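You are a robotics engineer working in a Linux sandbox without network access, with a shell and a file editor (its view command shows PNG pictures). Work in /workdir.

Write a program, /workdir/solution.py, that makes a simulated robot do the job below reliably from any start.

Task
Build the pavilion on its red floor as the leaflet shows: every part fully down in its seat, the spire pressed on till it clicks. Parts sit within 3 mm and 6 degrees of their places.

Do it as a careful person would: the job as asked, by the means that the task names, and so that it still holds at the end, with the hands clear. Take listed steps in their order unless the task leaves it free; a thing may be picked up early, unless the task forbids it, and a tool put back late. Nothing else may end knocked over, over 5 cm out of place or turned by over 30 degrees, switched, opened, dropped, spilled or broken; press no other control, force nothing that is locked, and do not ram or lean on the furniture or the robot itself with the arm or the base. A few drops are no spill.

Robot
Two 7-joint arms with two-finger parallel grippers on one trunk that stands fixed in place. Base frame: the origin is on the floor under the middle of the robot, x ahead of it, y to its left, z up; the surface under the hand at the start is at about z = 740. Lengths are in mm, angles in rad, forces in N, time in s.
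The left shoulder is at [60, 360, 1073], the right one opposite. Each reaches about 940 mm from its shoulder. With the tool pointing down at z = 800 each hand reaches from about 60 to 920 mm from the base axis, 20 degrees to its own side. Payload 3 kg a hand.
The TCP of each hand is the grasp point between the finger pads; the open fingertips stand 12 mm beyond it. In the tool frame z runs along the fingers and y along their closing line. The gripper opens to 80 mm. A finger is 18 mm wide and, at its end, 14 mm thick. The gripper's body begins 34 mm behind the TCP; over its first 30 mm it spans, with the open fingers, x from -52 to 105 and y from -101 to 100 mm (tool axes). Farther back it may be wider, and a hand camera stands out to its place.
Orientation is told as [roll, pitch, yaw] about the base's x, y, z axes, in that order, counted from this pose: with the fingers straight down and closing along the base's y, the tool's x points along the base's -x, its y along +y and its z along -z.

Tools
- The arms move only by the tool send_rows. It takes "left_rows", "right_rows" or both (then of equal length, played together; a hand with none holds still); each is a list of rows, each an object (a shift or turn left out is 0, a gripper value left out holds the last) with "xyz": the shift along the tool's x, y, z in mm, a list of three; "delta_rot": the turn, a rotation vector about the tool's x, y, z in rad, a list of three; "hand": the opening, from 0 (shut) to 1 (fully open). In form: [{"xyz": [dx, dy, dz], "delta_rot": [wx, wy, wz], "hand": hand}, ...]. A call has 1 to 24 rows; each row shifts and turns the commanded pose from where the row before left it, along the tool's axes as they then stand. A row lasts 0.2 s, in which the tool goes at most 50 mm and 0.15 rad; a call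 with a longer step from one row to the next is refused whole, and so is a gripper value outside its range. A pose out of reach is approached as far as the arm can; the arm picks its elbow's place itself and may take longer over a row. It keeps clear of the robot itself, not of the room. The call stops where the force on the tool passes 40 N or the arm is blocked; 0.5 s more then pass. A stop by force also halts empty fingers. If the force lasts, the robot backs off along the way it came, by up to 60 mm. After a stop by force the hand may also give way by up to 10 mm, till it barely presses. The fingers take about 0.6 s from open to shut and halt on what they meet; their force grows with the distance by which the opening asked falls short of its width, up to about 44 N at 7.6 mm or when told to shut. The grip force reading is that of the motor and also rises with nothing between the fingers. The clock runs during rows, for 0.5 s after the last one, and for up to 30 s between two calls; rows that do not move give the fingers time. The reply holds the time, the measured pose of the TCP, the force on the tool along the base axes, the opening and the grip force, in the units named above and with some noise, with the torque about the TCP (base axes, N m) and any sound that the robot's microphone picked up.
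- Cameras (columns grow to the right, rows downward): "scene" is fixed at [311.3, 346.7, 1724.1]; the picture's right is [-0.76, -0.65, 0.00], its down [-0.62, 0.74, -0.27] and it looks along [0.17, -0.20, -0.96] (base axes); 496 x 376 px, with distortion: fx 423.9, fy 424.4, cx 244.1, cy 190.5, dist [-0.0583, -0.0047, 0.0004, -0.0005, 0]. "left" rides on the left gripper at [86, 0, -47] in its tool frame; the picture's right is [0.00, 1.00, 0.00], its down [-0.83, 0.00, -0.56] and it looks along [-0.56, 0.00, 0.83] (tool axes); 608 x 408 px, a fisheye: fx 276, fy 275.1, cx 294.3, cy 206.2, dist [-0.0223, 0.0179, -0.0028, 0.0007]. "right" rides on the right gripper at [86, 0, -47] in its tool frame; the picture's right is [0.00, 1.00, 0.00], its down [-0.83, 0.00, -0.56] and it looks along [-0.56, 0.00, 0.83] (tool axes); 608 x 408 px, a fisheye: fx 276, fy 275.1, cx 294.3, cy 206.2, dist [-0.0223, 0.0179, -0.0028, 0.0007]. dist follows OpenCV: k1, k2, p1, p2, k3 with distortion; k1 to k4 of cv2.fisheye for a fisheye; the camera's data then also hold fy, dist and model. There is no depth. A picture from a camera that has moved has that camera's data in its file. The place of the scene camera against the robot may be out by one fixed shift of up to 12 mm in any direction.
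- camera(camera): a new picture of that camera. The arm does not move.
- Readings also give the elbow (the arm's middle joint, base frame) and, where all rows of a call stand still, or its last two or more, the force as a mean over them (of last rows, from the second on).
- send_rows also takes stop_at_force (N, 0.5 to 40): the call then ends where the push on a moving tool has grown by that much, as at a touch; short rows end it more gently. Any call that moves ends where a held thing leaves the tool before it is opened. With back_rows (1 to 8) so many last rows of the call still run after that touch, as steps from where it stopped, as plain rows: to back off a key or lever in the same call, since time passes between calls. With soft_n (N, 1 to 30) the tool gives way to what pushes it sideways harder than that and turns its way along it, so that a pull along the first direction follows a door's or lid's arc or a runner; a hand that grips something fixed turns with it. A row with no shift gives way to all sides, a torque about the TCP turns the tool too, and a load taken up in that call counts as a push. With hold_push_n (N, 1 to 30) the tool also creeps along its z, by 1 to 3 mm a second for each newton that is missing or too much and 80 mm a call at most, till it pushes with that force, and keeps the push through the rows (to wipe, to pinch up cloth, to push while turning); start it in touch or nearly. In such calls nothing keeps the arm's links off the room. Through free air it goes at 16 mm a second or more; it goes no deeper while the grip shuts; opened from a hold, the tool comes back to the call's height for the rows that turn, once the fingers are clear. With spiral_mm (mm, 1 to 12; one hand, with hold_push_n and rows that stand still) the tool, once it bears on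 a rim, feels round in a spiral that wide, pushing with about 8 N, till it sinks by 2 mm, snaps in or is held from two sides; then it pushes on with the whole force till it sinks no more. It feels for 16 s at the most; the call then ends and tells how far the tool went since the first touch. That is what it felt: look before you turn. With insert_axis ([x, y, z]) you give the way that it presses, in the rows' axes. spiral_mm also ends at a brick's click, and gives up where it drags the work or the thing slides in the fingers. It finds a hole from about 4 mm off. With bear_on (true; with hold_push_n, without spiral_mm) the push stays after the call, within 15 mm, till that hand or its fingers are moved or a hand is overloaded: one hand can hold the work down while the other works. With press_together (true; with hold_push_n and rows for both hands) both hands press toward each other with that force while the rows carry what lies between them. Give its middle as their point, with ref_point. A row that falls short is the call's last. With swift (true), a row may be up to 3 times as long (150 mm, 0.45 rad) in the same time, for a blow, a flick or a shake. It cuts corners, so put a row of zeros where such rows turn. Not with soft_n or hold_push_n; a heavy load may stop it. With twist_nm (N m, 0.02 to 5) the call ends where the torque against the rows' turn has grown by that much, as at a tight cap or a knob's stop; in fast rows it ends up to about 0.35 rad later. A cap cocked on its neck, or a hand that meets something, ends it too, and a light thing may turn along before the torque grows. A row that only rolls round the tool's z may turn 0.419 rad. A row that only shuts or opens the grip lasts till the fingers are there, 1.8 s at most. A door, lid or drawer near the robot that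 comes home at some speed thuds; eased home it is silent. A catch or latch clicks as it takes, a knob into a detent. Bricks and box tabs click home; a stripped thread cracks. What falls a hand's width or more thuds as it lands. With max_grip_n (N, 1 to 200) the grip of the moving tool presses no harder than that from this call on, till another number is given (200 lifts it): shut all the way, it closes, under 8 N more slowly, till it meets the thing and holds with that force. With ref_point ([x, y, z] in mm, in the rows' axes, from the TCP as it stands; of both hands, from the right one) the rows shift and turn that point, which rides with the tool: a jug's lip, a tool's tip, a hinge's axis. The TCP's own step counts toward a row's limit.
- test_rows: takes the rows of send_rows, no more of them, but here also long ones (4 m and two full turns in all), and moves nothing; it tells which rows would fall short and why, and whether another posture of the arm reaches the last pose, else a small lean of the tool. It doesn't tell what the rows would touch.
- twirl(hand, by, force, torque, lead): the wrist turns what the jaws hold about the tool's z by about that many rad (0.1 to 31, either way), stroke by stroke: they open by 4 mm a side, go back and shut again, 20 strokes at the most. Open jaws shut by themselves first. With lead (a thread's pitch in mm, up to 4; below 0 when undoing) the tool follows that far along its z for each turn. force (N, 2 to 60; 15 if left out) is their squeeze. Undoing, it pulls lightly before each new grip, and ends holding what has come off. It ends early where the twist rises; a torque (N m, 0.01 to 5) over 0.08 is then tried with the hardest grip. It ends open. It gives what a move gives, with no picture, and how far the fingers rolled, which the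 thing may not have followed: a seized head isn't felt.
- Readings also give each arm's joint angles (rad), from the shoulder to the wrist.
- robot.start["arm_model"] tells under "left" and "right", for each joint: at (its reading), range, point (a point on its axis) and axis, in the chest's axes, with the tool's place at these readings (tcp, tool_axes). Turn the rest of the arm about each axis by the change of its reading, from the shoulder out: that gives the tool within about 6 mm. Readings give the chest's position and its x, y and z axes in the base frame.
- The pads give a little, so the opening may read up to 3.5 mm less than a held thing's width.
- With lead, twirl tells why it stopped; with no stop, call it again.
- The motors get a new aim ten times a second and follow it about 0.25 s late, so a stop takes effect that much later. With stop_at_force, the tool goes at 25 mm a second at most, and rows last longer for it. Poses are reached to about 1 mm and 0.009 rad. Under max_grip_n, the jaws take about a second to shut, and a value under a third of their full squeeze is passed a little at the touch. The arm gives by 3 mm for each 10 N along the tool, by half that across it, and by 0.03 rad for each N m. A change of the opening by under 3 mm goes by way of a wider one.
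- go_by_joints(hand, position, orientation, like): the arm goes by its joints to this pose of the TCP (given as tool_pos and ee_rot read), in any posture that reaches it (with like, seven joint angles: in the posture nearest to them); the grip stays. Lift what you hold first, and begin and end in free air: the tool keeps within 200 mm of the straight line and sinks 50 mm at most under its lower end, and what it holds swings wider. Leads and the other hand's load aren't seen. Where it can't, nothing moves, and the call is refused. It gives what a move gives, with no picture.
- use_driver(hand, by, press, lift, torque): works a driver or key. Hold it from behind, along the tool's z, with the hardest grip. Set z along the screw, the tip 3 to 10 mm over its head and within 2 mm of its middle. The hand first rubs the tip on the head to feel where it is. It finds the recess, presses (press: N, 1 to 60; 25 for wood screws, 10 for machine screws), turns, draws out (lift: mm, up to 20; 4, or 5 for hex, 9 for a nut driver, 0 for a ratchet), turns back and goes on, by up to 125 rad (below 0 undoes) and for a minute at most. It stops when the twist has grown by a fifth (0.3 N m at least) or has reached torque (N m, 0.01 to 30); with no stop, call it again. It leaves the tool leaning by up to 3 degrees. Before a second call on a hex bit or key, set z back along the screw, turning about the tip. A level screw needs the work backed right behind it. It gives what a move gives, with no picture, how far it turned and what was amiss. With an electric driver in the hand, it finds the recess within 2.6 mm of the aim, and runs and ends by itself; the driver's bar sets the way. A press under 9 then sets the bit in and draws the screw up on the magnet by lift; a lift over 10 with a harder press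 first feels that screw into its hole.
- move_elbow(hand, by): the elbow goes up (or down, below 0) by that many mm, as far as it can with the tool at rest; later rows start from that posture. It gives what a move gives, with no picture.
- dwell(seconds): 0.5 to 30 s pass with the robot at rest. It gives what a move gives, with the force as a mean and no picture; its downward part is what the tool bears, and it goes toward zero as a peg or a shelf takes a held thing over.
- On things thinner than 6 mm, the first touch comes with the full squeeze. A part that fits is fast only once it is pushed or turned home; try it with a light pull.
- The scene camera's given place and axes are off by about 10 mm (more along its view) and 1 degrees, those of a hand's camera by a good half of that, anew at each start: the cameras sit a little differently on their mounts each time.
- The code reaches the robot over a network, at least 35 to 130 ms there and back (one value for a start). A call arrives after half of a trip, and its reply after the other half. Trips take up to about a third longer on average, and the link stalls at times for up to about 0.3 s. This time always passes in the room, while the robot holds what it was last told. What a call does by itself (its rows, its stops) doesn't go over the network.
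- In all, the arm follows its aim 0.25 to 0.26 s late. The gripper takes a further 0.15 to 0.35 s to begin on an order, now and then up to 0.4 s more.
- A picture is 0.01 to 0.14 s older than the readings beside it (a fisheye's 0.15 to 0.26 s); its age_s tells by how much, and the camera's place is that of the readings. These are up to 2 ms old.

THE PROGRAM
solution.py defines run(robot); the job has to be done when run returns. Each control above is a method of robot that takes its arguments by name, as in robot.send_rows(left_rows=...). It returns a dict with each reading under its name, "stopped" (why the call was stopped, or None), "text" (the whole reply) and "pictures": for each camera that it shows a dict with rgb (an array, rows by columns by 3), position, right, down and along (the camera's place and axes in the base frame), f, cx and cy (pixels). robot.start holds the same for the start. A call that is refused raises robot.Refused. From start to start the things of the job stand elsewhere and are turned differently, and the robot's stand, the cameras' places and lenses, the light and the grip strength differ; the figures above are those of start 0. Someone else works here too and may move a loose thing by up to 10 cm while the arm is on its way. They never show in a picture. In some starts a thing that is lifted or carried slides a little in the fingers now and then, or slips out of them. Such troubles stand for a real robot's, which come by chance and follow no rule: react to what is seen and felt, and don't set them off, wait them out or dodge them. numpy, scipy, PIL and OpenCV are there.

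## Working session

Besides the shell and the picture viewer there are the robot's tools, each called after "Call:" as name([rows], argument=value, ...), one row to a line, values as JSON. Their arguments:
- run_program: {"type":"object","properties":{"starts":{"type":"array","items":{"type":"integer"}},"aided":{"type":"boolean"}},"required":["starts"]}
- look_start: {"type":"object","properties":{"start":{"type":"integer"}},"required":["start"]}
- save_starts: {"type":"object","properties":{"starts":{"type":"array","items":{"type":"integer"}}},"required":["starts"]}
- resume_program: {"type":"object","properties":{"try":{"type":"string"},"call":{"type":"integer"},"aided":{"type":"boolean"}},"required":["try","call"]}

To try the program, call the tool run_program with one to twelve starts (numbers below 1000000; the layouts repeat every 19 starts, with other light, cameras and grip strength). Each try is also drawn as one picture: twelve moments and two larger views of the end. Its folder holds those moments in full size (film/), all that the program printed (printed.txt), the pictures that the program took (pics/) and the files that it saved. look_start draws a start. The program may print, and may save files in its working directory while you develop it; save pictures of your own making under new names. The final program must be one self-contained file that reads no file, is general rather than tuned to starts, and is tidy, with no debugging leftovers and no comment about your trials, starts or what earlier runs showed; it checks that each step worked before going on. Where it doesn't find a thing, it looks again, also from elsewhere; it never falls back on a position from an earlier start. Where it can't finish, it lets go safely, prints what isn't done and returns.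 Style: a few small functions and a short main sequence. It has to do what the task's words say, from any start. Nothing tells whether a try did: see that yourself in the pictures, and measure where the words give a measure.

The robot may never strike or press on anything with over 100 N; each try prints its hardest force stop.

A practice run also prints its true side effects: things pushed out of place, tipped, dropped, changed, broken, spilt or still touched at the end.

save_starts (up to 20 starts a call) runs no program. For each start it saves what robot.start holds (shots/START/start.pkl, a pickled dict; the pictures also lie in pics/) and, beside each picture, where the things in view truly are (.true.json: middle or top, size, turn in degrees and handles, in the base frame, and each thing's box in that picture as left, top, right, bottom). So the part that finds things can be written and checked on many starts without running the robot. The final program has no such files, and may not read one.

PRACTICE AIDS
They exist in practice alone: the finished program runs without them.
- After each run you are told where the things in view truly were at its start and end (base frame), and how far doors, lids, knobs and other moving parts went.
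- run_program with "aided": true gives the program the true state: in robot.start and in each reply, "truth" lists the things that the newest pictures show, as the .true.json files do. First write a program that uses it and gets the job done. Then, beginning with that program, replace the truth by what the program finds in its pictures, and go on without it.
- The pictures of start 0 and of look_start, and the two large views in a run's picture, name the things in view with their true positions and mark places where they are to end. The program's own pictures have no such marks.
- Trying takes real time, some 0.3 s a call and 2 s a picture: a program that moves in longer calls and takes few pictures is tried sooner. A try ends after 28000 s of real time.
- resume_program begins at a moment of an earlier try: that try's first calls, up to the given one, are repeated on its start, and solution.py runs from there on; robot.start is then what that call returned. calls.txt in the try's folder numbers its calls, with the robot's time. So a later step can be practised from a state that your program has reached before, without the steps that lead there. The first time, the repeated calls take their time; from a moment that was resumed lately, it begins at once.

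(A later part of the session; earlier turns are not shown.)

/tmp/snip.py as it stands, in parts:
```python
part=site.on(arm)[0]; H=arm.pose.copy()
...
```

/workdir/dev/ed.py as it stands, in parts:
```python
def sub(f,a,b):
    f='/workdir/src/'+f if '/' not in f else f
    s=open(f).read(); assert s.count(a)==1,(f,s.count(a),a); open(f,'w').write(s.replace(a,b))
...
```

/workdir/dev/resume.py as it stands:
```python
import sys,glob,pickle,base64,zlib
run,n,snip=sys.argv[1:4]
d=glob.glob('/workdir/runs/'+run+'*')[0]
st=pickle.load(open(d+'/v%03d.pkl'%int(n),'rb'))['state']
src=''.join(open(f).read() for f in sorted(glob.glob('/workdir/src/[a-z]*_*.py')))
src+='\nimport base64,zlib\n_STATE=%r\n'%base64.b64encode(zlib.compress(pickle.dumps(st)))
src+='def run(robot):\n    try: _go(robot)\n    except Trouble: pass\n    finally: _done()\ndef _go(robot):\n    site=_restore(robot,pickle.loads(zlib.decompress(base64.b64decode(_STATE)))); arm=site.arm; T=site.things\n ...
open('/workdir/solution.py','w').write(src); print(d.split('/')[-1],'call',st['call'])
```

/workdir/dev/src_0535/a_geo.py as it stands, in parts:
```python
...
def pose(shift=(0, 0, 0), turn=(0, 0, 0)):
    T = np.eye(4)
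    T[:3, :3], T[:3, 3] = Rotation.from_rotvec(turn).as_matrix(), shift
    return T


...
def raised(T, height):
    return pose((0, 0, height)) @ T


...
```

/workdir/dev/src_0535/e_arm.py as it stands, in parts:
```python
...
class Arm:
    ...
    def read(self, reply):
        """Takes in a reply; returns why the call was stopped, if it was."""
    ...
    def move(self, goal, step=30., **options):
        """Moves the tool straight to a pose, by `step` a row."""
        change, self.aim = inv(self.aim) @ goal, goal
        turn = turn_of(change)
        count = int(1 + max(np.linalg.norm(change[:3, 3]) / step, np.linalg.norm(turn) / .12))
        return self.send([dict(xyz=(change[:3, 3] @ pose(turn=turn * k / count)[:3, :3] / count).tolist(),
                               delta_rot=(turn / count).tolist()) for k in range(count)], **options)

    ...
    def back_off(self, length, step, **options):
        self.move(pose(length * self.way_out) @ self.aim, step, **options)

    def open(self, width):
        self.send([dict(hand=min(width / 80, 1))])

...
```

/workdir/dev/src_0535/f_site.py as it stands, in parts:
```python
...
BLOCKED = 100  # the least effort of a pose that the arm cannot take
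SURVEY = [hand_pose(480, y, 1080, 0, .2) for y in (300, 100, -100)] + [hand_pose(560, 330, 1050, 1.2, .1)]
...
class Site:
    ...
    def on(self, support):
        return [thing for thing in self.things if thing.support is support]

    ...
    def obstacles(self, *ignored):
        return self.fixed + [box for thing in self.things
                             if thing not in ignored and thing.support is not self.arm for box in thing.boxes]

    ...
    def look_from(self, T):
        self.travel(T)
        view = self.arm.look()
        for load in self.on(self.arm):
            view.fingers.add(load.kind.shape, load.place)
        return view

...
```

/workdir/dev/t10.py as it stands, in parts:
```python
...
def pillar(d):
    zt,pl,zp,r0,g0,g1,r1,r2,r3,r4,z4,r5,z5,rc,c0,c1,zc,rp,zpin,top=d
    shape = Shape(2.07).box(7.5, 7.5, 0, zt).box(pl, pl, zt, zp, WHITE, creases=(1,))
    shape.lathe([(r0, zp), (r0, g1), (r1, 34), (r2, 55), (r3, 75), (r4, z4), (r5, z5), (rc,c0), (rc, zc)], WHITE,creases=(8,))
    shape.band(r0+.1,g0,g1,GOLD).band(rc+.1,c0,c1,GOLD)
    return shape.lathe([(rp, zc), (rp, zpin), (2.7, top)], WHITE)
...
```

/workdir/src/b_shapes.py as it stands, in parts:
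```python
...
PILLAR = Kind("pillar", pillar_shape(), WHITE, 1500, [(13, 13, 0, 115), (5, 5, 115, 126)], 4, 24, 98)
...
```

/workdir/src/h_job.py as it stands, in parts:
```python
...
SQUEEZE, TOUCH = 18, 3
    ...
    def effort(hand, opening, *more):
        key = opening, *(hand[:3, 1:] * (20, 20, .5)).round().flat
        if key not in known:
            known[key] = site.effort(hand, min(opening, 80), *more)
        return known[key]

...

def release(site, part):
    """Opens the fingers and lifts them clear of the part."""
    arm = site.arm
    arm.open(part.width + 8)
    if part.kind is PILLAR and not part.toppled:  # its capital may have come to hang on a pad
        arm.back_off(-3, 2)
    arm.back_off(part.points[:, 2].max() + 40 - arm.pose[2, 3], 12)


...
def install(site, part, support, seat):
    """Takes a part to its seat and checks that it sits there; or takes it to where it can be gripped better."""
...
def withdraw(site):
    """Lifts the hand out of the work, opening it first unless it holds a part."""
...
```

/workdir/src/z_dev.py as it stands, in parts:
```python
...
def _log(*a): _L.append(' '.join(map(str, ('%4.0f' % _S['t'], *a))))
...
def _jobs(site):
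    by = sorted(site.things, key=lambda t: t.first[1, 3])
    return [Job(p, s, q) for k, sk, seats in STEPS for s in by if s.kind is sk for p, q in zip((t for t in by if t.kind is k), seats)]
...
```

```bash
cd /workdir && cat src/f_site.py && cat src/b_shapes.py && cat /tmp/head.py
```

```text
# ---------------------------------------------------------------- the site

LEAST_GAP = 1.5
BLOCKED = 100  # the least effort of a pose that the arm cannot take
SURVEY = [hand_pose(480, y, 1080, 0, .2) for y in (300, 100, -100)] + [hand_pose(560, 330, 1050, 1.2, .1)]
SECOND_LOOK = [hand_pose(640, 250, 1060), hand_pose(640, 0, 1060), hand_pose(450, -50, 1060, -1.2, .3),
               hand_pose(420, 200, 1060, 0, .55)]


class Trouble(Exception):
    """A step has not worked out."""


@dataclass(eq=False)
class Thing:
    kind: Kind
    place: np.ndarray  # its pose on its support
    support: object = None  # another thing or the arm
    first: np.ndarray = None  # its pose at the outset
    home: np.ndarray = None  # its pose before it was last picked up
    width: float = 0  # between the fingers
    tried: tuple = ()  # the grips that it was picked up with

    @property
    def pose(self):
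        return self.place if self.support is None else self.support.pose @ self.place

    @property
    def base(self):
        return self.support.base if isinstance(self.support, Thing) else self

    @property
    def boxes(self):
        return [Box(self.pose @ upright(z=(low + high) / 2), (x, y, (high - low) / 2), not self.kind.turns)
                for x, y, low, high in self.kind.boxes]

    @property
    def points(self):
        solid = box_points if self.kind.turns else cylinder_points
        return carry(self.pose, np.vstack([solid(*box) for box in self.kind.boxes]))

    @property
    def toppled(self):
        return tilt_of(self.pose) > .1

    @property
    def bottom(self):
        return carry(self.pose, self.kind.shape.edges[:, :3])[:, 2].min()

    def put(self, T, support):
        self.place, self.support = T if support is None else inv(support.pose) @ T, support


class Site:
    """The things on the table, and the arm that works among them."""

    def __init__(self, robot):
        self.arm, self.table, self.fixed = Arm(robot, "left"), TABLE, []
        self.things = [Thing(kind, upright()) for kind in (FLOOR, BLOCK, URN, ROOF, DOME, SPIRE)]
        self.floor, self.block = self.things[:2]
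        self.things += [Thing(kind, upright(x, y, 8), self.block)
                        for kind, y in ((RAILING, -85), (PILLAR, 0), (PILLAR, 110)) for x in (-36, 36)]

    def on(self, support):
        return [thing for thing in self.things if thing.support is support]

    def family(self, base):
        return [thing for thing in self.things if thing.base is base]

    def obstacles(self, *ignored):
        return self.fixed + [box for thing in self.things
                             if thing not in ignored and thing.support is not self.arm for box in thing.boxes]

    def hiders(self, *ignored):
        return [(thing.kind.shape, thing.pose) for thing in self.things if thing not in ignored]

    def clearance(self, thing):
        """How far a thing on the table stands from the others."""
        others = [other for other in self.on(None) if other is not thing]
        return min(gaps(self.fixed[1:] + [other.boxes[0] for other in others], thing.points).min(),
                   *(gaps(thing.boxes, other.points).min() for other in others))

    def carried(self):
        """Points on the hand and its load, in the tool's frame."""
        return np.vstack([hand_points(round(float(self.arm.opening))),
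                          *(carry(inv(self.arm.pose), load.points) for load in self.on(self.arm))])

    def room(self, joints, points, boxes):
        """How far the elbow, the wrist and points on the hand stay from each box."""
        tool, pivots, _ = self.arm.forward(joints)
        return np.minimum(gaps(boxes, carry(tool, points)), gaps(boxes, pivots[3:5], np.array([125, 85])))

    def effort(self, tool, opening, boxes, way=UP):
        """How cramped a pose is, with the way to it."""
        points = hand_points(opening)
        gap = gaps(boxes, carry(tool, points))
        if gap.min() > LEAST_GAP:
            postures = [self.arm.solve(T) for T in (tool, pose(100 * way) @ tool)]
            if any(joints is None for joints in postures):
                return 10 * BLOCKED
            gap = np.minimum(*(self.room(joints, points, boxes) for joints in postures))
            swept = np.vstack([carry(tool, points) + length * way for length in range(12, 100, 12)])
            for k in np.flatnonzero(gap < 30):
                if boxes[k].pose[2, 3] > tool[2, 3]:
                    gap[k] = min(gap[k], depths(boxes[k], swept).min())
        return np.exp(-gap / 6).sum() if gap.min() > LEAST_GAP else BLOCKED + 10 * (LEAST_GAP - gap.min())

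    def travel(self, goal):
        """Takes the hand and its load through free air, by the shortest way with room."""
        def aside(T, height, inward):
            place = np.minimum(T[:3, 3], (680, 350, np.inf)) if inward else T[:3, 3]
            return pose((*place[:2], max(place[2], height)), turn_of(T))

        def merit(stops):
            postures = [arm.joints] + [arm.solve(T) for T in stops]
            if any(joints is None for joints in postures):
                return -np.inf
            way = np.vstack([np.linspace(a, b, 2 + int((abs(b - a) * LEVERS).max() / 15))[1:]
                             for a, b in zip(postures, postures[1:])])
            gap = np.min([self.room(joints, points, boxes) for joints in way], 0)
            return -np.exp((30 - gap) / 6).sum() - len(stops) - len(way) / 30

        arm, boxes, points, routes = self.arm, self.obstacles(), self.carried(), []
        for rise, inward in product((0, 60, 130, 220), (False, True)):
            height = min(arm.pose[2, 3], goal[2, 3]) + rise
            stops = [aside(arm.pose, height, False), aside(arm.pose, height, inward),
                     aside(goal, height, inward), aside(goal, height, False), goal]
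            routes.append([b for a, b in zip([arm.pose] + stops, stops) if abs(a - b).max() > 1e-6])
        merits = [merit(stops) for stops in routes]
        if max(merits) < -1000:
            raise Trouble("no free way")
        arm.way_out = UP
        for T in routes[np.argmax(merits)]:
            if arm.swing(T, arm.solve(T)):
                raise Trouble("the arm was stopped on its way")

    def look_from(self, T):
        self.travel(T)
        view = self.arm.look()
        for load in self.on(self.arm):
            view.fingers.add(load.kind.shape, load.place)
        return view

    def look_round(self, point, count=3):
        """Views of a point from several sides."""
        def free(T):
            return gaps(boxes, carry(T, points)).min() > 15 and self.effort(T, 80, boxes) < .5

        views, boxes, points = [], self.obstacles(), self.carried()
        for yaw, pitch in ((1.3, 0), (0, 0), (-1.57, 0), (-.5, .35), (.7, .5), (-1, .6), (-2.5, .4)):
            hand = hand_pose(0, 0, 0, yaw, pitch)
            poses = (pose(point - carry(hand @ LENS, (0, 0, away))) @ hand for away in (250, 300, 360))
            T = next(filter(free, poses), None)
            if T is not None and len(views) < count:
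                views.append(self.look_from(T))
        return views

    def spot(self, view, thing, least=SURE):
        """Measures a thing near where it should be; tells whether it is there."""
        spread = 6, 6, 0, 0, 0, (.025 if thing.support else .1) * (thing.kind.turns > 0 or thing.toppled)
        T, fit = locate([view], thing.kind.shape, thing.pose, spread, pose(thing.pose[:3, 3]), self.hiders(thing))
        if fit > least:
            thing.put(T, thing.support)
        return fit > least

    def vacant(self, found, *ignored):
        """The fits that do not stand inside a known thing."""
        return [(T, fit) for T, fit in found if gaps(self.obstacles(*ignored), carry(T, [(0, 0, 10)])).min() > 0]

    def find(self, views, thing):
        """Looks for a thing, with all that stands on it, all over the table; at a doubtful match it looks closer."""
        family = self.family(thing)
        marker = max((t for t in family if t.kind.colour == thing.kind.colour), key=lambda t: t.pose[2, 3])
        shape, height = Shape(), self.table + marker.pose[2, 3] - thing.pose[2, 3]
        for other in family:
            shape.add(other.kind.shape, inv(marker.pose) @ other.pose)
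        hiders, spread = self.hiders(*family), np.array([6, 6, 0, 0, 0, .06])
        found = [refine(views, shape, marker.pose, spread / 2, marker.pose, hiders)]
        if found[0][1] < CERTAIN:
            found += self.vacant(candidates(views, marker.kind, shape, height, hiders), *family)
        for T, fit in sorted(found, key=FIT, reverse=True)[:3]:
            if DOUBTFUL < fit < CERTAIN:
                T, fit = locate(self.look_round(T[:3, 3], 2), shape, T, spread, T, hiders)
            if fit > SURE:
                thing.place = T @ inv(marker.pose) @ thing.place
                return True
        return False

    def survey(self, views, *ignored):
        """Finds all that stands on the table; what it misses it looks for from elsewhere, and returns if in vain."""
        missing = [thing for thing in self.on(None) if thing not in ignored and not self.find(views, thing)]
        if missing:
            views = [self.look_from(T) for T in SECOND_LOOK]
        return [thing for thing in missing if not self.find(views, thing)]

    def overview(self):
        return [self.look_from(T) for T in SURVEY]

    def calibrate(self, views):
        """Finds the camera's tint and mount, the table's height and the fixtures."""
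        def sighting(view):
            fits = [locate([view], FLOOR.shape, guess, (20, 20, 20, 0, 0, .15)) for patch in
                    blobs(view, FLOOR, self.table) for guess in standing_guesses(FLOOR, patch, self.table)]
            return view, *max(fits, key=FIT, default=(None, 0))

        tint = table_tint(views, self.table)
        self.arm.tint = self.arm.tint * tint
        for view in views:
            view.rgb /= tint
        self.fixed = fixtures(views, self.table)
        seen = [sighting(view) for view in views]
        _, floor, fit = max(seen, key=itemgetter(2))
        if fit < SURE:
            raise Trouble("the floor is not in sight")
        seen += [sighting(view) for view in self.look_round(np.r_[floor[:2, 3], self.table + FLOOR_TOP], 4)]
        seen = [(view, T @ upright(yaw=np.pi * (T[:3, 0] @ floor[:3, 0] < 0))) for view, T, fit in seen if fit > .7]
        floor, fit = fit_mount(*zip(*seen)) if len(seen) > 3 else (None, 0)
        if fit < .75:
            raise Trouble("the views of the floor disagree")
        self.floor.place, self.table, self.arm.mount = floor, floor[2, 3], seen[0][0].mount
        for view in views:
            view.mount = self.arm.mount
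        self.fixed = fixtures(views, self.table)


# ---------------------------------------------------------------- shapes

RED, YELLOW, TEAL, WHITE, BROWN, WOOD, GOLD = range(7)


def ring(corners, radius=1., phase=0.):
    angle = (np.arange(corners) + phase) * 2 * np.pi / corners
    return radius * np.c_[np.cos(angle), np.sin(angle)]


def rectangle(half_x, half_y):
    return np.array([[1, 1], [-1, 1], [-1, -1], [1, -1]]) * [half_x, half_y]


def octagon(half_width):
    return ring(8, half_width / np.cos(np.pi / 8), .5)


class Shape:
    """Points on a thing's edges, and the convex solids that hide what lies behind it."""

    def __init__(self, spacing=2.5):
        self.spacing, self.solids = spacing, []
        self.edges = np.zeros((0, 14))  # point, stretch, both face normals, sharpness, colour

    def edge(self, start, end, face_a, face_b, sharp, colour):
        count = max(1, round(np.linalg.norm(end - start) / self.spacing))
        points = start + np.outer((np.arange(count) + .5) / count, end - start)
        rest = np.r_[(end - start) / count, face_a, face_b, sharp, colour]
        self.edges = np.vstack([self.edges, np.c_[points, np.tile(rest, (count, 1))]])

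    def rim(self, outline, colour, at):
        """The edge of a flat face in the xy plane of `at`; the face lies left of the outline."""
        points = carry(at, np.c_[outline, np.zeros(len(outline))])
        for start, end in zip(points, np.roll(points, -1, 0)):
            self.edge(start, end, at[:3, 2], unit(np.cross(end - start, at[:3, 2])), 2, colour)
        return self

    def body(self, outline, profile, colour=None, at=np.eye(4), creases=()):
        """An outline swept along z by (scale, height) pairs; with no colour it only hides."""
        rings = [carry(at, np.c_[outline * s, np.full(len(outline), z)]) for s, z in profile]
        up = np.tile(at[:3, 2], (len(outline), 1))
        faces = [-up]
        for low, high in zip(rings, rings[1:]):
            sides = unit(np.cross(np.roll(low, -1, 0) - low, high - low))
            normals = np.vstack([sides, up[0], -up[0]])
            self.solids.append((normals, (normals * np.vstack([low, high[0], low[0]])).sum(1)))
            faces.append(sides)
        faces.append(up)
        if colour is not None:
            for k, i in product(range(len(rings)), range(len(outline))):
                self.edge(rings[k][i - 1], rings[k][i], faces[k + 1][i - 1], faces[k][i - 1],
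                          k in creases, colour)
                if k:
                    self.edge(rings[k - 1][i], rings[k][i], faces[k][i - 1], faces[k][i], 0, colour)
        return self

    def box(self, half_x, half_y, low, high, colour=None, **more):
        return self.body(rectangle(half_x, half_y), [(1, low), (1, high)], colour, **more)

    def border(self, radius, height, away, colour):
        """A ring round the z axis at which a colour ends, upward (away is 1) or downward (-1)."""
        points = np.c_[ring(24, radius), np.full(24, height)]
        for start, end in zip(points, np.roll(points, -1, 0)):
            facing = unit(unit((start + end) * [1, 1, 0]) + (0, 0, .5))
            self.edge(start, end, facing, (0, 0, away), 2, colour)
        return self

    def lathe(self, profile, colour, **more):
        return self.body(ring(20), profile, colour, **more)

    def add(self, other, at):
        edges = other.edges.copy()
        edges[:, :12] = (edges[:, :12].reshape(-1, 3) @ at[:3, :3].T).reshape(-1, 12)
        edges[:, :3] += at[:3, 3]
        self.edges = np.vstack([self.edges, edges])
        for normals, offsets in other.solids:
            normals = normals @ at[:3, :3].T
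            self.solids.append((normals, offsets + normals @ at[:3, 3]))
        return self

    def hides(self, points, eye, margin):
        """Which of the points the shape, grown by margin, hides from the eye (own frame)."""
        hidden = np.zeros(len(points), bool)
        for normals, offsets in self.solids:
            slope = (eye - points) @ normals.T + 1e-9
            crossing = (offsets + margin - points @ normals.T) / slope
            enter = np.where(slope < 0, crossing, 0).max(1)
            hidden |= enter < np.where(slope > 0, crossing, 1).min(1)
        return hidden


FLOOR_TOP, PITCH = 28., 52.
CORNERS = rectangle(PITCH, PITCH)


def floor_shape():
    shape = Shape(3).box(80, 80, 0, 13).box(70, 70, 13, FLOOR_TOP)
    top = upright(z=FLOOR_TOP)
    shape.rim(rectangle(80, 80), RED, upright(z=13)).rim(rectangle(70.2, 70.2), RED, top)
    holes = [ring(12, 16)] + [rectangle(8.4, 8.4) + c for c in CORNERS]
    for hole in holes + [rectangle(5.4, 20.4) + (x, 0) for x in (-PITCH, PITCH)]:
        shape.rim(hole[::-1], RED, top)
    return shape


def roof_shape():
    arc = np.linspace(-1.3, 1.3, 7)
    side = np.vstack([np.c_[64.3 + 10.5 * np.cos(arc), 22.5 * k + 10.5 * np.sin(arc)] for k in np.arange(-2.5, 3)])
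    outline = np.vstack([side @ upright(yaw=-k * np.pi / 2)[:2, :2] for k in range(4)])
    shape = Shape(3).box(72, 72, 0, 12).rim(outline, RED, upright(z=12))
    for corner in CORNERS:
        shape.rim(octagon(6.25)[::-1] + corner, RED, upright(z=12))
    shape.body(octagon(26), [(1, 12), (1, 34.2)], WHITE, creases=(0, 1))
    return shape.lathe([(5.6, 34.2), (5.6, 41.5), (2.7, 46)], None)


def railing_shape():
    shape = Shape().box(4.5, 19.5, 0, 17).box(4.87, 34.85, 17, 56, YELLOW, creases=(1,))
    arch = np.vstack([[(-4.7, 25), (4.7, 25)], ring(12, 4.7)[:7] + (0, 39.3)])
    for face, y in product((0, np.pi), (-24, -8, 8, 24)):
        shape.rim(arch[::-1], YELLOW, upright(yaw=face) @ pose((4.8, y, 0), np.ones(3) * 2 * np.pi / 3 ** 1.5))
    return shape


def pillar_shape():
    shape = Shape(2).box(7.4, 7.4, 1.7, 17, WHITE).box(12, 12, 17, 27, WHITE, creases=(1,))
    shape.lathe([(10.3, 27), (10.3, 31.8), (8.8, 34.8), (9.45, 56), (8.8, 76), (8.05, 99), (11, 107.1),
                 (11.5, 111.2), (11.5, 115.7)], WHITE, creases=(8,))
    shape.border(11.6, 111.3, -1, GOLD).border(11.6, 113.3, 1, GOLD)
    return shape.lathe([(5.6, 115.7), (5.6, 122.6), (2.7, 126.7)], WHITE)


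def urn_shape():
    profile = [(13.4, 0), (14.75, 1.5), (15, 18.5), (8.5, 24), (13.7, 32), (17.8, 40), (18.2, 46), (17.6, 52),
               (15.8, 53.6)]
    return Shape().lathe(profile, TEAL).lathe([(15.7, 53.6), (14.5, 66), (5, 72)], None).border(16, 53.6, 1, TEAL)


def dome_shape():
    profile = [(22.6, 0), (24.3, 4), (26.2, 9), (27.4, 15), (27.3, 21), (26.1, 27), (22.9, 33), (18.5, 39),
               (12.7, 44), (7.9, 50.6)]
    return Shape().lathe(profile, YELLOW, creases=(9,)).lathe([(3, 50.6), (3, 57.5), (1.8, 60)], WHITE)


def spire_shape():
    profile = [(8.2, .5), (8.8, 3.5), (8.65, 9.5), (8.25, 12.5), (7.4, 15.5), (6.1, 18.5), (4.5, 22.5), (3.1, 28.5),
               (1.1, 36.5)]
    return Shape(1.5).lathe(profile, BROWN)


def finger_shape(opening):
    shape = Shape().box(15, 103, -150, -36).box(33, 103, -150, -44)
    for side in (-1, 1):
        shape.box(10, 7.5, -9, 12.5, at=pose((0, side * (opening / 2 + 7), 0)))
        shape.box(12, 10, -24, 0, at=pose((0, side * (opening / 2 + 8), -6), (side * .5, 0, 0)))
        shape.box(13, 10, -45, -22, at=pose((0, side * (opening / 2 + 18), 0)))
    return shape


def block_shape():
    return Shape(5).box(65, 135, 0, 22, WOOD)


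@dataclass(eq=False)
class Kind:
    name: str
    shape: Shape
    colour: int
    area: float  # of its colour, seen from above
    boxes: list  # half x, half y, bottom, top: the room that it takes
    turns: int  # equal positions in a full turn, 0 if it is round
    width: float = 0  # that has to pass between the fingers
    grip_height: float = 0
    grip_yaws: tuple = range(0, 360, 15)
    grip_pitch: float = 0  # at which it is held best
    depth: float = 15  # how far it sinks into its seat

    @property
    def height(self):
        return self.boxes[-1][3]

    @property
    def size(self):
        return max(self.height, 2 * self.boxes[0][1])


FLOOR = Kind("floor", floor_shape(), RED, 23000, [(80, 80, 0, 13), (70, 70, 13, 28)], 2)
BLOCK = Kind("block", block_shape(), WOOD, 28000, [(65, 135, 0, 22)], 1)
URN = Kind("urn", urn_shape(), TEAL, 900, [(16, 16, 0, 56), (12, 12, 56, 72)], 0, 36, 47)
RAILING = Kind("railing", railing_shape(), YELLOW, 1500, [(5, 35, 0, 56)], 2, 10, 47, range(0, 360, 90))
PILLAR = Kind("pillar", pillar_shape(), WHITE, 1500, [(13, 13, 0, 115), (5, 5, 115, 126)], 4, 24, 98)
ROOF = Kind("roof", roof_shape(), RED, 17000, [(77, 77, 0, 12), (26, 26, 12, 46)], 4, 52, 29,
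            range(0, 360, 45), depth=11)
DOME = Kind("dome", dome_shape(), YELLOW, 2500, [(25, 25, 0, 36), (14, 14, 36, 48), (3, 3, 48, 60)], 0, 54, 20,
            grip_pitch=.6, depth=12)
SPIRE = Kind("spire", spire_shape(), BROWN, 330, [(9, 9, 0, 36)], 0, 18, 11, depth=10)


part=site.on(arm)[0]; H=arm.pose.copy()
def st(tag):
    arm.send([{}]*3); _log(tag, (inv(H)@arm.pose)[:3,3], 'F', arm.force@H[:3,:3], 'w', arm.opening)
def go(T,step=3,**k): arm.move(H@T,step,**k)
def test(tag):
    go(np.eye(4)); go(pose((0,0,4))); st('TEST '+tag); arm.look(); free=arm.force[2]<2; go(np.eye(4)); return free
def about(p,turn): return pose(p)@pose(turn=turn)@pose(-np.array(p))
```

```bash
cd /workdir && cat dev/ed.py && python3 - <<'E'
exec(open('dev/ed.py').read())
sub('h_job.py','''def release(site, part):
    """Opens the fingers and lifts them clear of the part."""
    arm = site.arm
    arm.open(part.width + 8)
    if part.kind is PILLAR and not part.toppled:  # its capital may have come to hang on a pad
        arm.back_off(-3, 2)
''','''def shake_off(site, pillar):
    """A pillar's capital may hang on a pad, so that the open hand bears on it. Rocking the hand frees it."""
    arm, boxes = site.arm, site.obstacles(pillar)
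    arm.move(raised(arm.aim, pillar.pose[2, 3] + PILLAR.grip_height - 3 - arm.aim[2, 3]), 2, stop_at_force=2 * TOUCH)
    level = arm.aim
    for turn in (.1, -.1, .2, -.2, .3, -.3):
        rocked = level @ pose((0, 0, -8), (0, turn, 0)) @ pose((0, 0, 8))
        if arm.force[2] > TOUCH and site.effort(rocked, pillar.width + 8, boxes) < BLOCKED:
            arm.move(rocked, 6)
            arm.move(level, 6)


def release(site, part):
    """Opens the fingers and lifts them clear of the part."""
    arm = site.arm
    arm.open(part.width + 8)
    if part.kind is PILLAR and not part.toppled:
        shake_off(site, part)
''')
E
grep -n "v80\|v79\|v78\|v81" runs/036_start129*/log.txt | head; sed -n '/v76/,/v82/p' runs/036_start129*/log.txt
```

```text
def sub(f,a,b):
    f='/workdir/src/'+f if '/' not in f else f
    s=open(f).read(); assert s.count(a)==1,(f,s.count(a),a); open(f,'w').write(s.replace(a,b))
def between(f,a,b,new):
    f='/workdir/src/'+f; s=open(f).read(); i=s.index(a); j=s.index(b,i); open(f,'w').write(s[:i]+new+s[j:])
205: 443   v78 held pillar
206: 443   v78 spot floor 0.88 d [-1.5  0.1  0.   0.   0.  -0.6] [718.3 250.7 740. ]
208: 447   v79 held pillar
209: 447   v79 spot floor 0.86 d [0.4 0.3 0.  0.  0.  0.5] [718.7 251.  740. ]
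211: 450   v80 held pillar
212: 450   v80 spot floor 0.81 d [0.2 0.  0.  0.  0.  0.1] [718.9 251.1 740. ]
217: 460   v81 spot floor 0.86 d [-2.5 -1.1  0.   0.   0.   0.9] [716.4 250.  740. ]
218: 460   v81 spot pillar 0.27 d [-3.3 -1.8  0.   0.   0.   0.1] [688.4 317.5 753. ]
 434   v76 spot pillar 0.96 d [ 0.  0.  0.  0.  0. -0.] [722.6 497.6 748. ]
 437   v77 held pillar SLID [0.3 1.3 4.4] [-0.7  0.2 -0. ]
 443   swing [695.9 320.6 919.3] err 0.8
 443   v78 held pillar
 443   v78 spot floor 0.88 d [-1.5  0.1  0.   0.   0.  -0.6] [718.3 250.7 740. ]
 443   misfit 0.89 35.4 0.008 [-0.8  0.3]
 447   v79 held pillar
 447   v79 spot floor 0.86 d [0.4 0.3 0.  0.  0.  0.5] [718.7 251.  740. ]
 447   misfit 1.70 10.4 0.005 [-1.5  0.8]
 450   v80 held pillar
 450   v80 spot floor 0.81 d [0.2 0.  0.  0.  0.  0.1] [718.9 251.1 740. ]
 450   misfit 1.35 1.9 0.006 [-0.3  1.3]
 453   PROBE F [-0.5 -0.3  0.6] [ 0.2  0.6 -0.4]
 456   REPLY the force on the tool changed by a [] F [-1.   1.1 -0.6] w 17.9
 456   misfit 1.65 -0.0 0.005 [ 1.4 -0.9]
 460   v81 spot floor 0.86 d [-2.5 -1.1  0.   0.   0.   0.9] [716.4 250.  740. ]
 460   v81 spot pillar 0.27 d [-3.3 -1.8  0.   0.   0.   0.1] [688.4 317.5 753. ]
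 460 TROUBLE the pillar does not sit right
 469   swing [ 480.  300. 1080.] err 0.2
 473   swing [ 480.  100. 1080.] err 1.4
 476   swing [ 480. -100. 1080.] err 0.4
 481   swing [ 560.  330. 1050.] err 0.6
 500   swing [694.3 169.5 941.1] err 1.0
 504   swing [633.3 249.6 941.1] err 1.1
 510   swing [694.3 169.5 941.1] err 0.7
 515   swing [633.3 249.6 941.1] err 0.7
 515 find floor False [716.4 250.0 740.0|0.0 0.0 154.6]
 515 find block True [616.0 452.7 740.0|0.0 0.0 -85.7]
 515 find roof True [672.3 -34.3 740.0|0.0 0.0 30.2]
 515 find dome True [546.7 140.4 740.0|0.0 0.0 0.0]
 515 find spire True [468.5 246.0 740.0|0.0 0.0 0.0]
 520   swing [ 640.  250. 1060.] err 0.9
 523   swing [ 640.    0. 1060.] err 0.6
 526   swing [ 450.  -50. 1060.] err 0.9
 531   swing [ 420.  200. 1060.] err 0.3
 548   swing [677.  183.6 941.1] err 0.5
 552   swing [616.  263.7 941.1] err 0.8
 552 find floor False [716.4 250.0 740.0|0.0 0.0 154.6]
 552   spots [[728.0, 573.0, 754.0], [636.0, 569.0, 760.0], [639.0, 415.0, 883.0], [694.0, 526.0, 815.0]]
 584   swing [713.3 520.2 913.9] err 0.6
 584    toppled_fits [96]
 584    standing_fits [96] ('0.13', '[785.2 583.4 740.0|0.0 0.0 39.3]')
 594   swing [680.  350.  914.1] err 0.7
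 596   swing [620.8 350.  919.8] err 0.5
 597   swing [620.8 516.2 919.8] err 0.6
 597    toppled_fits [97] ('0.36', '[729.7 574.9 761.5|-127.1 -4.6 114.6]')
 597    standing_fits [97] ('0.13', '[683.7 588.9 740.0|0.0 0.0 34.4]')
 606   swing [ 624.4  362.3 1042.4] err 0.7
 610   swing [ 584.1  415.3 1042.4] err 0.4
 614   swing [ 639.1  470.3 1042.4] err 0.3
 614    toppled_fits [98, 99, 100]
 614    standing_fits [98, 99, 100] ('0.25', '[654.8 383.2 740.0|0.0 0.0 0.7]')
 632   swing [ 639.2  350.  1042.4] err 1.0
 637   swing [679.3 350.  974.8] err 0.5
 638   swing [679.3 473.  974.8] err 0.6
 643   swing [718.2 488.3 978. ] err 0.5
 643    toppled_fits [101, 102] ('0.22', '[706.6 540.5 741.5|-31.2 -11.1 156.2]')
 643    standing_fits [101, 102] ('0.17', '[710.0 540.0 740.0|0.0 0.0 16.9]')
 643   spots [[372.0, 456.0, 794.0], [596.0, 573.0, 756.0], [765.0, 573.0, 754.0], [415.0, 559.0, 765.0]]
 678   swing [349.3 375.7 994.6] err 0.7
 682   swing [374.3 454.3 962.5] err 0.4
 686   swing [395.8 418.  956.5] err 0.6
 686    toppled_fits [103, 104, 105] ('0.18', '[411.3 436.9 740.8|-34.6 7.8 86.1]')
 686    standing_fits [103, 104, 105] ('0.11', '[400.0 491.4 740.0|0.0 0.0 45.8]')
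 701   swing [581.7 519.5 915.7] err 0.4
 701    toppled_fits [106] ('0.20', '[559.4 547.4 807.0|-53.5 109.5 16.3]')
 701    standing_fits [106] ('0.12', '[637.2 588.4 740.0|0.0 0.0 19.8]')
 710   swing [750.  519.7 914. ] err 0.6
 710    toppled_fits [107]
 710    standing_fits [107] ('0.13', '[816.0 572.0 740.0|0.0 0.0 36.5]')
 720   swing [680.  350.  913.9] err 0.8
 723   swing [399.9 350.  925.2] err 0.3
 725   swing [399.9 505.6 925.2] err 1.1
 725    toppled_fits [108] ('0.33', '[405.1 465.5 768.0|-85.5 53.1 47.3]')
 725    standing_fits [108] ('0.14', '[402.8 513.6 740.0|0.0 0.0 24.4]')
 725 TROUBLE the pillar is not to be found
 739   swing [ 480.  300. 1080.] err 0.6
 742   swing [ 480.  100. 1080.] err 0.4
 745   swing [ 480. -100. 1080.] err 0.7
 750   swing [ 560.  330. 1050.] err 0.9
 750 find floor True [688.9 272.0 740.0|0.0 0.0 140.8]
 750 find block True [616.0 452.9 740.0|0.0 0.0 -85.7]
 750 find roof True [672.2 -34.3 740.0|0.0 0.0 30.1]
 750 find dome True [546.7 140.7 740.0|0.0 0.0 -0.2]
 750 find spire True [469.0 246.2 740.0|0.0 0.0 0.0]
 750   spots [[714.0, 573.0, 756.0], [819.0, 572.0, 752.0], [615.0, 550.0, 786.0], [822.0, 408.0, 927.0]]
 782   swing [699.8 519.8 915.4] err 0.3
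 782    toppled_fits [113]
 782    standing_fits [113] ('0.17', '[774.3 588.5 740.0|0.0 0.0 50.4]')
 791   swing [680.  350.  915.9] err 1.1
 792   swing [680.  350.  911.7] err 0.4
 794   swing [804.  519.3 911.7] err 0.6
 794    toppled_fits [114] ('0.44', '[859.5 579.3 756.1|-110.5 -26.4 116.7]')
 794    standing_fits [114] ('0.10', '[875.1 584.2 740.0|0.0 0.0 52.3]')
 803   swing [680.  350.  911.9] err 0.6
 805   swing [600.5 350.  945.7] err 0.6
 806   swing [600.5 496.6 945.7] err 0.5
 810   swing [600.3 350.  945.1] err 1.2
 814   swing [639.5 350.  948.8] err 0.6
 816   swing [639.5 511.9 948.8] err 0.2
 816    toppled_fits [115, 116]
 816    standing_fits [115, 116] ('0.13', '[655.0 588.2 740.0|0.0 0.0 -0.5]')
 829   swing [ 766.7  408.  1087.1] err 0.4
 834   swing [ 812.4  401.1 1095.9] err 0.4
 834    toppled_fits [117, 118]
 834    standing_fits [117, 118] ('0.27', '[882.3 408.3 740.0|0.0 0.0 44.6]')
 834   spots [[537.0, 234.0, 759.0], [367.0, 459.0, 794.0], [711.0, 573.0, 755.0], [536.0, 572.0, 757.0]]
 871   swing [522.  180.8 918.6] err 0.5
 875   swing [481.8 233.8 918.6] err 0.2
 879   swing [536.7 288.8 918.6] err 0.6
 879    toppled_fits [119, 120, 121] ('0.82', '[579.3 195.3 753.2|-103.0 40.9 102.3]')
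 879    standing_fits [119, 120, 121] ('0.28', '[569.2 206.5 740.0|0.0 0.0 72.2]')
 879 SEEK pillar [579.3 195.3 753.2] tilt 91
 879 GRIP pillar 6.5 at [579.3 195.3 753.2] tilt 91 h [-3.2  0.  70. ] 24 True yaw,pitch [-42.7   1.   -0.6]
 914   swing [528.6 242.6 888.3] err 0.7
 914   swing [528.6 242.6 828.3] err 0.7
 914   v122 spot pillar 0.89 d [-0.1 -0.1  0.  -0.  -0.  -0.1] [579.3 195.2 753.2]
 917   v123 spot pillar 0.87 d [ 0.1  0.1  0.  -0.  -0.  -0. ] [579.4 195.3 753.2]
 920   v124 spot pillar 0.85 d [-0.1  0.3  0.  -0.   0.   0. ] [579.3 195.5 753.2]
 925   closed 17.5 [ 0.   0.3 -0.3]
 925   v125 spot pillar 0.87 d [ 0.4 -0.1  0.   0.   0.   0.2] [579.8 195.4 753.2]
 929   v126 held pillar
 933   swing [530.3 243.1 944. ] err 0.5
 936   swing [504.6 192.6 944. ] err 0.3
 938   swing [504.6 192.6 849.8] err 0.5
 938   v127 held pillar
 944   REPLY the force on the tool changed by a [] F [ 0.9 -0.3  0.8] w 17.5
 948 SET DOWN [506.8 193.7 740. ]
 959   swing [ 480.  300. 1080.] err 0.5
 962   swing [ 480.  100. 1080.] err 0.4
 966   swing [ 480. -100. 1080.] err 1.2
 970   swing [ 560.  330. 1050.] err 0.7
 970 find floor True [689.0 272.0 740.0|0.0 0.0 140.8]
 970 find block True [616.1 452.9 740.0|0.0 0.0 -85.7]
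 970 find roof True [672.4 -34.4 740.0|0.0 0.0 30.1]
 970 find dome True [546.8 140.6 740.0|0.0 0.0 -0.2]
 970 find spire True [469.1 246.1 740.0|0.0 0.0 0.0]
 970   spots [[509.0, 195.0, 847.0]]
1002   swing [493.5 140.7 962.8] err 1.7
1006   swing [453.2 193.7 962.8] err 0.9
1012   swing [508.1 248.7 962.8] err 0.2
1012    toppled_fits [132, 133, 134] ('0.72', '[508.1 193.6 739.8|-0.2 0.0 107.9]')
1012    standing_fits [132, 133, 134] ('0.71', '[507.9 193.9 740.0|0.0 0.0 18.2]')
1012 SEEK pillar [507.9 193.9 740. ] tilt 0
1012 GRIP pillar 0.0 at [507.9 193.9 740. ] tilt 0 h [ 0.  0. 98.] 24 True yaw,pitch [63.4 -0.   0. ]
1038   swing [507.9 193.9 928. ] err 0.7
1038   v135 spot pillar 0.74 d [-0.  -0.3  0.   0.   0.  -0.7] [507.9 193.5 740. ]
1041   v136 spot pillar 0.84 d [ 0.1  0.2  0.   0.   0.  -0.1] [508.  193.7 740. ]
1045   v137 spot pillar 0.89 d [0.  0.1 0.  0.  0.  0.8] [508.  193.8 740. ]
1050   closed 17.5 [ 0.3 -1.  -0.7]
1050   v138 spot pillar 0.88 d [-0.8  0.   0.   0.   0.  -0.5] [507.2 193.8 740. ]
1053   v139 held pillar
1058   swing [ 507.6  194.  1028.7] err 0.3
1059   swing [ 681.7  344.9 1028.7] err 0.6
1060   swing [681.7 344.9 916.7] err 1.0
1060   v140 held pillar
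1060   v140 spot floor 0.86 d [0.1 0.2 0.  0.  0.  0.3] [689.1 272.2 740. ]
1060   misfit 0.76 35.3 0.009 [ 0.4 -0.7]
1064   v141 held pillar
1064   v141 spot floor 0.92 d [ 0.3 -0.2  0.   0.   0.   0. ] [689.3 272.  740. ]
1064   misfit 0.60 10.8 0.010 [-0.1  0.6]
1067   v142 held pillar
1067   v142 spot floor 0.88 d [-0.2 -0.1  0.   0.   0.  -0. ] [689.2 271.8 740. ]
1067   misfit 0.35 1.2 0.010 [ 0.1 -0.3]
1071   PROBE F [ 0.   0.3 -0.2] [-0.9  0.  -0.8]
1073   REPLY the force on the tool changed by a [] F [-1.   0.1  1. ] w 17.5
1073   misfit 0.93 0.1 0.010 [ 0.8 -0.4]
1077   v143 spot floor 0.84 d [ 0.3  0.1  0.   0.   0.  -0.4] [689.5 271.9 740. ]
1077   v143 spot pillar 0.85 d [0.1 0.2 0.  0.  0.  0.3] [682.3 345.3 753. ]
1077 GRIP roof 0.1 at [672.4 -34.4 740. ] tilt 0 h [ 0. -0. 29.] 52 True yaw,pitch [-59.9  -0.    0. ]
1085   swing [682.5 345.6 978. ] err 0.3
1089   swing [672.4 -34.4 978. ] err 0.3
1090   swing [672.4 -34.4 848. ] err 0.8
1090   v144 spot roof 0.98 d [0.2 0.4 0.  0.  0.  0. ] [672.6 -34.  740. ]
1093   v145 spot roof 0.96 d [-0.2 -0.1  0.   0.   0.  -0. ] [672.5 -34.2 740. ]
1096   v146 spot roof 0.93 d [0.2 0.3 0.  0.  0.  0.1] [672.7 -33.9 740. ]
1101   closed 51.5 [ 0.3 -0.4 -0.9]
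1101   v147 spot roof 0.90 d [ 0.1 -0.1  0.   0.   0.  -0. ] [672.7 -34.  740. ]
1104   v148 held roof
1108   REPLY the held thing left the tool; the  [] F [0.5 0.1 0.2] w 0.0
1108   swing [672.4 -34.5 958.8] err 129.7
1108 TROUBLE the arm was stopped on its way
1120   swing [ 480.  300. 1080.] err 0.4
1123   swing [ 480.  100. 1080.] err 0.6
1126   swing [ 480. -100. 1080.] err 0.8
1131   swing [ 560.  330. 1050.] err 0.7
1131 find floor True [689.1 271.8 740.0|0.0 0.0 140.5]
1131 find block True [616.0 453.0 740.0|0.0 0.0 -85.7]
1131 find dome True [546.6 140.8 740.0|0.0 0.0 -0.1]
1131 find spire True [468.8 246.3 740.0|0.0 0.0 0.0]
1131   spots [[642.0, -26.0, 777.0], [721.0, -19.0, 754.0], [570.0, -23.0, 891.0], [799.0, 116.0, 828.0]]
1153   swing [657.6 -87.1 922.8] err 1.3
1158   swing [617.3 -34.1 922.8] err 0.8
1162   swing [672.3  20.9 922.8] err 0.4
1162    toppled_fits [153, 154, 155]
1162    standing_fits [153, 154, 155] ('0.98', '[672.4 -34.3 740.0|0.0 0.0 30.2]')
1162 SEEK roof [672.4 -34.3 740. ] tilt 0
1162 GRIP roof 0.1 at [672.4 -34.3 740. ] tilt 0 h [ 0. -0. 29.] 52 True yaw,pitch [30.2 -0.   0. ]
1182   swing [672.4 -34.3 848. ] err 0.6
1182   v156 spot roof 0.97 d [0.2 0.1 0.  0.  0.  0. ] [672.6 -34.2 740. ]
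1185   v157 spot roof 0.97 d [ 0.  -0.1  0.   0.   0.  -0. ] [672.6 -34.3 740. ]
1189   v158 spot roof 0.90 d [-0.3 -0.1  0.   0.   0.   0.1] [672.3 -34.4 740. ]
1193   closed 51.8 [-0.8 -0.9  0.8]
1193   v159 spot roof 0.89 d [0.3 0.1 0.  0.  0.  0. ] [672.6 -34.4 740. ]
1197   v160 held roof
1200   swing [673.4 -35.6 957.3] err 0.3
1201   swing [689.3 271.9 957.8] err 0.9
1201   v161 held roof
1201   misfit 0.16 34.8 0.004 [-0.2  0. ]
1204   v162 held roof
1204   misfit 0.73 11.7 0.004 [-0.2 -0.7]
1207   v163 held roof
1207   misfit 0.18 1.2 0.004 [0.2 0. ]
1210   PROBE F [-0.1  0.5 -1. ] [-0.4  0.4  0. ]
1212   REPLY the force on the tool changed by a [] F [-0.1  0.3  0.3] w 51.7
1212   misfit 1.08 0.1 0.003 [-0.1 -1.1]
1215   v164 spot floor 0.70 d [-0.1 -0.3  0.   0.   0.   0.3] [689.  271.5 740. ]
1215   v164 spot roof 0.93 d [ 0.9 -0.   0.   0.   0.  -0.3] [690.  271.8 868. ]
1215 GRIP dome 0.6 at [546.6 140.8 740. ] tilt 0 h [-1.1 -1.1 22.2] 54 True yaw,pitch [-135.1   34.4   -0. ]
1222   swing [689.1 271.3 987.5] err 0.7
1226   swing [524.6 119.  987.5] err 0.6
1227   swing [524.6 119.  857.5] err 0.7
1227   v165 spot dome 0.78 d [ 0.3 -0.3  0.   0.   0.   0. ] [546.8 140.5 740. ]
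1230   v166 spot dome 0.80 d [-0.1  0.   0.   0.   0.   0. ] [546.7 140.6 740. ]
1234   v167 spot dome 0.91 d [-0.5 -0.3  0.   0.   0.   0. ] [546.3 140.3 740. ]
1239   closed 51.7 [-0.4 -0.9 -0.4]
1239   v168 spot dome 0.88 d [0.4 0.2 0.  0.  0.  0. ] [546.7 140.4 740. ]
1242   v169 held dome
1245   swing [532.1 125.8 948.1] err 0.5
1247   swing [688.8 270.6 985.9] err 0.6
1247   v170 held dome
1247   v170 spot roof 0.95 d [-0.2 -0.1  0.   0.   0.   0.1] [689.8 271.7 868. ]
1247   misfit 0.30 34.4 0.001 [0.1 0.3]
1251   v171 held dome
1251   v171 spot roof 0.94 d [ 0.3  0.   0.   0.   0.  -0. ] [690.1 271.7 868. ]
1251   misfit 0.21 12.0 0.001 [0.  0.2]
1253   v172 held dome
1253   v172 spot roof 0.93 d [-0.1 -0.4  0.   0.   0.   0.1] [690.  271.3 868. ]
1253   misfit 1.02 1.4 0.001 [-0.8  0.1]
1255   PROBE F [ 0.5  0.  -1.1] [ 0.7  0.4 -0.1]
1258   REPLY the force on the tool changed by a [] F [-0.2  0.  -0.2] w 51.7
1258   misfit 0.08 -0.1 0.001 [-0.  -0.1]
1261   v173 spot roof 0.96 d [-0.4  0.1  0.   0.   0.  -0. ] [689.5 271.4 868. ]
1261   v173 spot dome 0.79 d [ 0.  -0.6  0.   0.   0.  -0. ] [689.6 270.8 902.2]
1261 GRIP spire 1.5 at [468.8 246.3 740. ] tilt 0 h [ 0.  0. 17.] 18 True yaw,pitch [ 0.  11.5  0. ]
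1272   swing [ 688.9  270.4 1057.6] err 0.4
1275   swing [ 476.9  246.3 1057.6] err 0.4
1276   swing [476.9 246.3 837.6] err 0.5
1276   v174 spot spire 0.97 d [ 0.2 -0.2  0.   0.   0.   0. ] [469.  246.1 740. ]
1279   v175 spot spire 1.00 d [-0.   0.2  0.   0.   0.   0. ] [469.  246.3 740. ]
1283   v176 spot spire 0.99 d [-0.3  0.2  0.   0.   0.   0. ] [468.7 246.5 740. ]
1287   closed 16.5 [-0.6 -0.8 -0.2]
1287   v177 spot spire 1.00 d [0.5 0.2 0.  0.  0.  0. ] [469.2 246.6 740. ]
1290   v178 held spire
1294   swing [473.8 246.6 947.2] err 0.4
1296   swing [ 688.8  270.5 1030. ] err 0.5
1296   v179 held spire
1296   v179 spot dome 0.79 d [0.7 0.7 0.  0.  0.  0. ] [690.3 271.4 902.2]
1296   misfit 0.94 34.7 0.002 [ 0.3 -0.9]
1299   v180 held spire
1299   v180 spot dome 0.78 d [-0.2 -0.   0.   0.   0.  -0. ] [690.1 271.4 902.2]
1299   misfit 0.71 12.0 0.003 [0.2 0.7]
1301   v181 held spire
1301   v181 spot dome 0.82 d [ 0.1 -0.1  0.   0.   0.  -0. ] [690.1 271.3 902.2]
1301   misfit 0.63 1.4 0.003 [-0.1  0.6]
1304   PROBE F [-0.1 -0.4  0.2] [ 0.1 -0.6 -0.7]
1306   REPLY the force on the tool changed by a ['heard: snap'] F [ 0.  -0.6  0.9] w 16.5
1306   misfit 0.28 -1.1 0.003 [-0.  -0.3]
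1308   REPLY the force on the tool changed by a [] F [0.2 0.4 1.1] w 16.5
1311   v182 spot dome 1.00 d [ 0.8 -0.4  0.   0.   0.   0. ] [691.  270.9 902.2]
1311   v182 spot spire 0.89 d [-0.9 -0.   0.   0.   0.   0. ] [690.  270.9 952.8]
```

```bash
cd /workdir && cat > /tmp/snip.py <<'E'
part=site.on(arm)[0]; job=[j for j in _jobs(site) if j.part is part][0]
_old=arm.move
def mv(goal,step=30.,**k):
    r=_old(goal,step,**k); _log('   mv', (arm.pose[:3,3]).round(1), 'F', arm.force, r and r[:20]); return r
arm.move=mv
install(site,*job)
withdraw(site); site.look_from(SURVEY[0])
E
python3 dev/resume.py 036_start129 80 /tmp/snip.py
```

```text
036_start129 call 241
```

Call:
resume_program(try="036_start129", call=241)

```text
start 129: the program ran to its end; ended at 473 s after 16 calls; force stops 0; side effects: pv pillar2 is still touched; picture: runs/043_start129/film.png
truly, at the start (base frame, mm): pavilion floor middle [718.0, 249.0, 754.0], turned -26.0 degrees; foam pillar middle [617.0, 511.0, 811.0], turned -90.0 degrees; foam pillar middle [617.0, 439.0, 811.0], turned -90.0 degrees; foam pillar middle [727.0, 512.0, 811.0], turned -90.0 degrees; foam pillar middle [727.0, 440.0, 811.0], turned -90.0 degrees; foam railing middle [532.0, 510.0, 776.0], turned -90.0 degrees; foam railing middle [532.0, 438.0, 776.0], turned -90.0 degrees; flower urn middle [540.0, 227.0, 776.0], turned 11.0 degrees; pavilion roof middle [672.0, -34.0, 763.0], turned 30.0 degrees; onion dome middle [547.0, 141.0, 770.0], turned -99.0 degrees; spire middle [469.0, 246.0, 758.0], turned -91.0 degrees; drying block middle [617.0, 475.0, 751.0], turned -90.0 degrees; foam ladybird middle [557.0, -235.0, 749.0], turned -90.0 degrees; large petal ring middle [702.0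, -240.0, 745.0], turned -82.0 degrees; leaf pair middle [472.0, -250.0, 746.0], turned -96.0 degrees; seed disc middle [557.0, -325.0, 746.0], turned -90.0 degrees
truly, at the end (base frame, mm): pavilion floor middle [717.0, 248.0, 754.0], turned -25.0 degrees; foam pillar middle [787.0, 272.0, 816.0], turned 65.0 degrees; foam pillar middle [648.0, 223.0, 816.0], turned -116.0 degrees; foam pillar middle [691.0, 316.0, 881.0], turned 153.0 degrees; foam pillar middle [742.0, 179.0, 816.0], turned -115.0 degrees; foam railing middle [670.0, 271.0, 781.0], turned -25.0 degrees; foam railing middle [764.0, 227.0, 781.0], turned -26.0 degrees; flower urn middle [717.0, 248.0, 789.0], turned 15.0 degrees; pavilion roof middle [672.0, -34.0, 763.0], turned 30.0 degrees; onion dome middle [547.0, 141.0, 770.0], turned -99.0 degrees; spire middle [469.0, 246.0, 758.0], turned -91.0 degrees; drying block middle [616.0, 453.0, 751.0], turned -86.0 degrees; leaflet middle [959.0, 203.0, 873.0], turned -94.0 degrees; clock stalk middle [555.0, -450.0, 787.0], turned -90.0 degrees
END 472.6 257
```

```bash
cd /workdir && cat runs/043_start129/log.txt | head -50
```

```text
 453   swing [ 696.2  320.9 1094.5] err 0.5
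 454   swing [ 694.9  321.  1094.5] err 0.3
 455   swing [694.9 321.  919.3] err 0.5
 455   v1 held pillar
 455   v1 spot floor 0.88 d [ 0.6 -0.   0.   0.   0.   0.2] [719.2 251.  740. ]
 455   misfit 0.44 35.5 0.006 [0.3 0.4]
 459    mv [694.5 322.  884.2] F [-0.5  0.6 -0.6] None
 459   v2 held pillar
 459   v2 spot floor 0.86 d [-0.4 -0.   0.   0.   0.  -0.3] [718.9 250.9 740. ]
 459   misfit 1.45 11.1 0.005 [1.4 0.5]
 462    mv [695.6 321.7 873.4] F [0.  0.4 0.4] None
 462   v3 held pillar
 462   v3 spot floor 0.84 d [0.  0.  0.  0.  0.  0.2] [718.9 251.  740. ]
 462   misfit 1.40 0.8 0.005 [0.5 1.3]
 465    mv [695.6 320.4 872.2] F [ 0.2 -1.3 -0.1] None
 465   PROBE F [-0.6 -0.4 -0.8] [0.  0.5 1. ]
 465    mv [695.6 320.8 865.8] F [-0.6 -0.4 -0.8] None
 468   REPLY the force on the tool changed by a [] F [-0.4  0.   0.9] w 17.7
 468    mv [695.6 319.8 854.4] F [-0.4  0.   0.9] stopped in row 11 (l
 468   misfit 0.99 0.1 0.004 [-1.  -0.1]
 471   REPLY the force on the tool changed by a [] F [0.4 0.3 1.3] w 31.8
 471    mv [696.  319.8 854.3] F [0.4 0.3 1.3] stopped in row 4 (le
 473    mv [695.1 319.7 918.6] F [0.8 0.4 0.2] None
 473   v4 spot floor 0.86 d [-1.5 -2.4  0.   0.   0.   1.1] [717.4 248.6 740. ]
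 473   v4 spot pillar 0.26 d [-5.1  1.3  0.   0.   0.   0.8] [687.6 319.1 753. ]
 473 TROUBLE the pillar does not sit right
```

```bash
cd /workdir && python3 - <<'E'
exec(open('dev/ed.py').read())
sub('h_job.py','''    arm.move(raised(arm.aim, pillar.pose[2, 3] + PILLAR.grip_height - 3 - arm.aim[2, 3]), 2, stop_at_force=2 * TOUCH)
    level = arm.aim
''','''    level = raised(arm.aim, np.clip(pillar.pose[2, 3] + PILLAR.grip_height - 3 - arm.aim[2, 3], -6, 0))
    arm.move(level, 2)
''')
E
python3 dev/resume.py 036_start129 80 /tmp/snip.py
```

```text
036_start129 call 241
```

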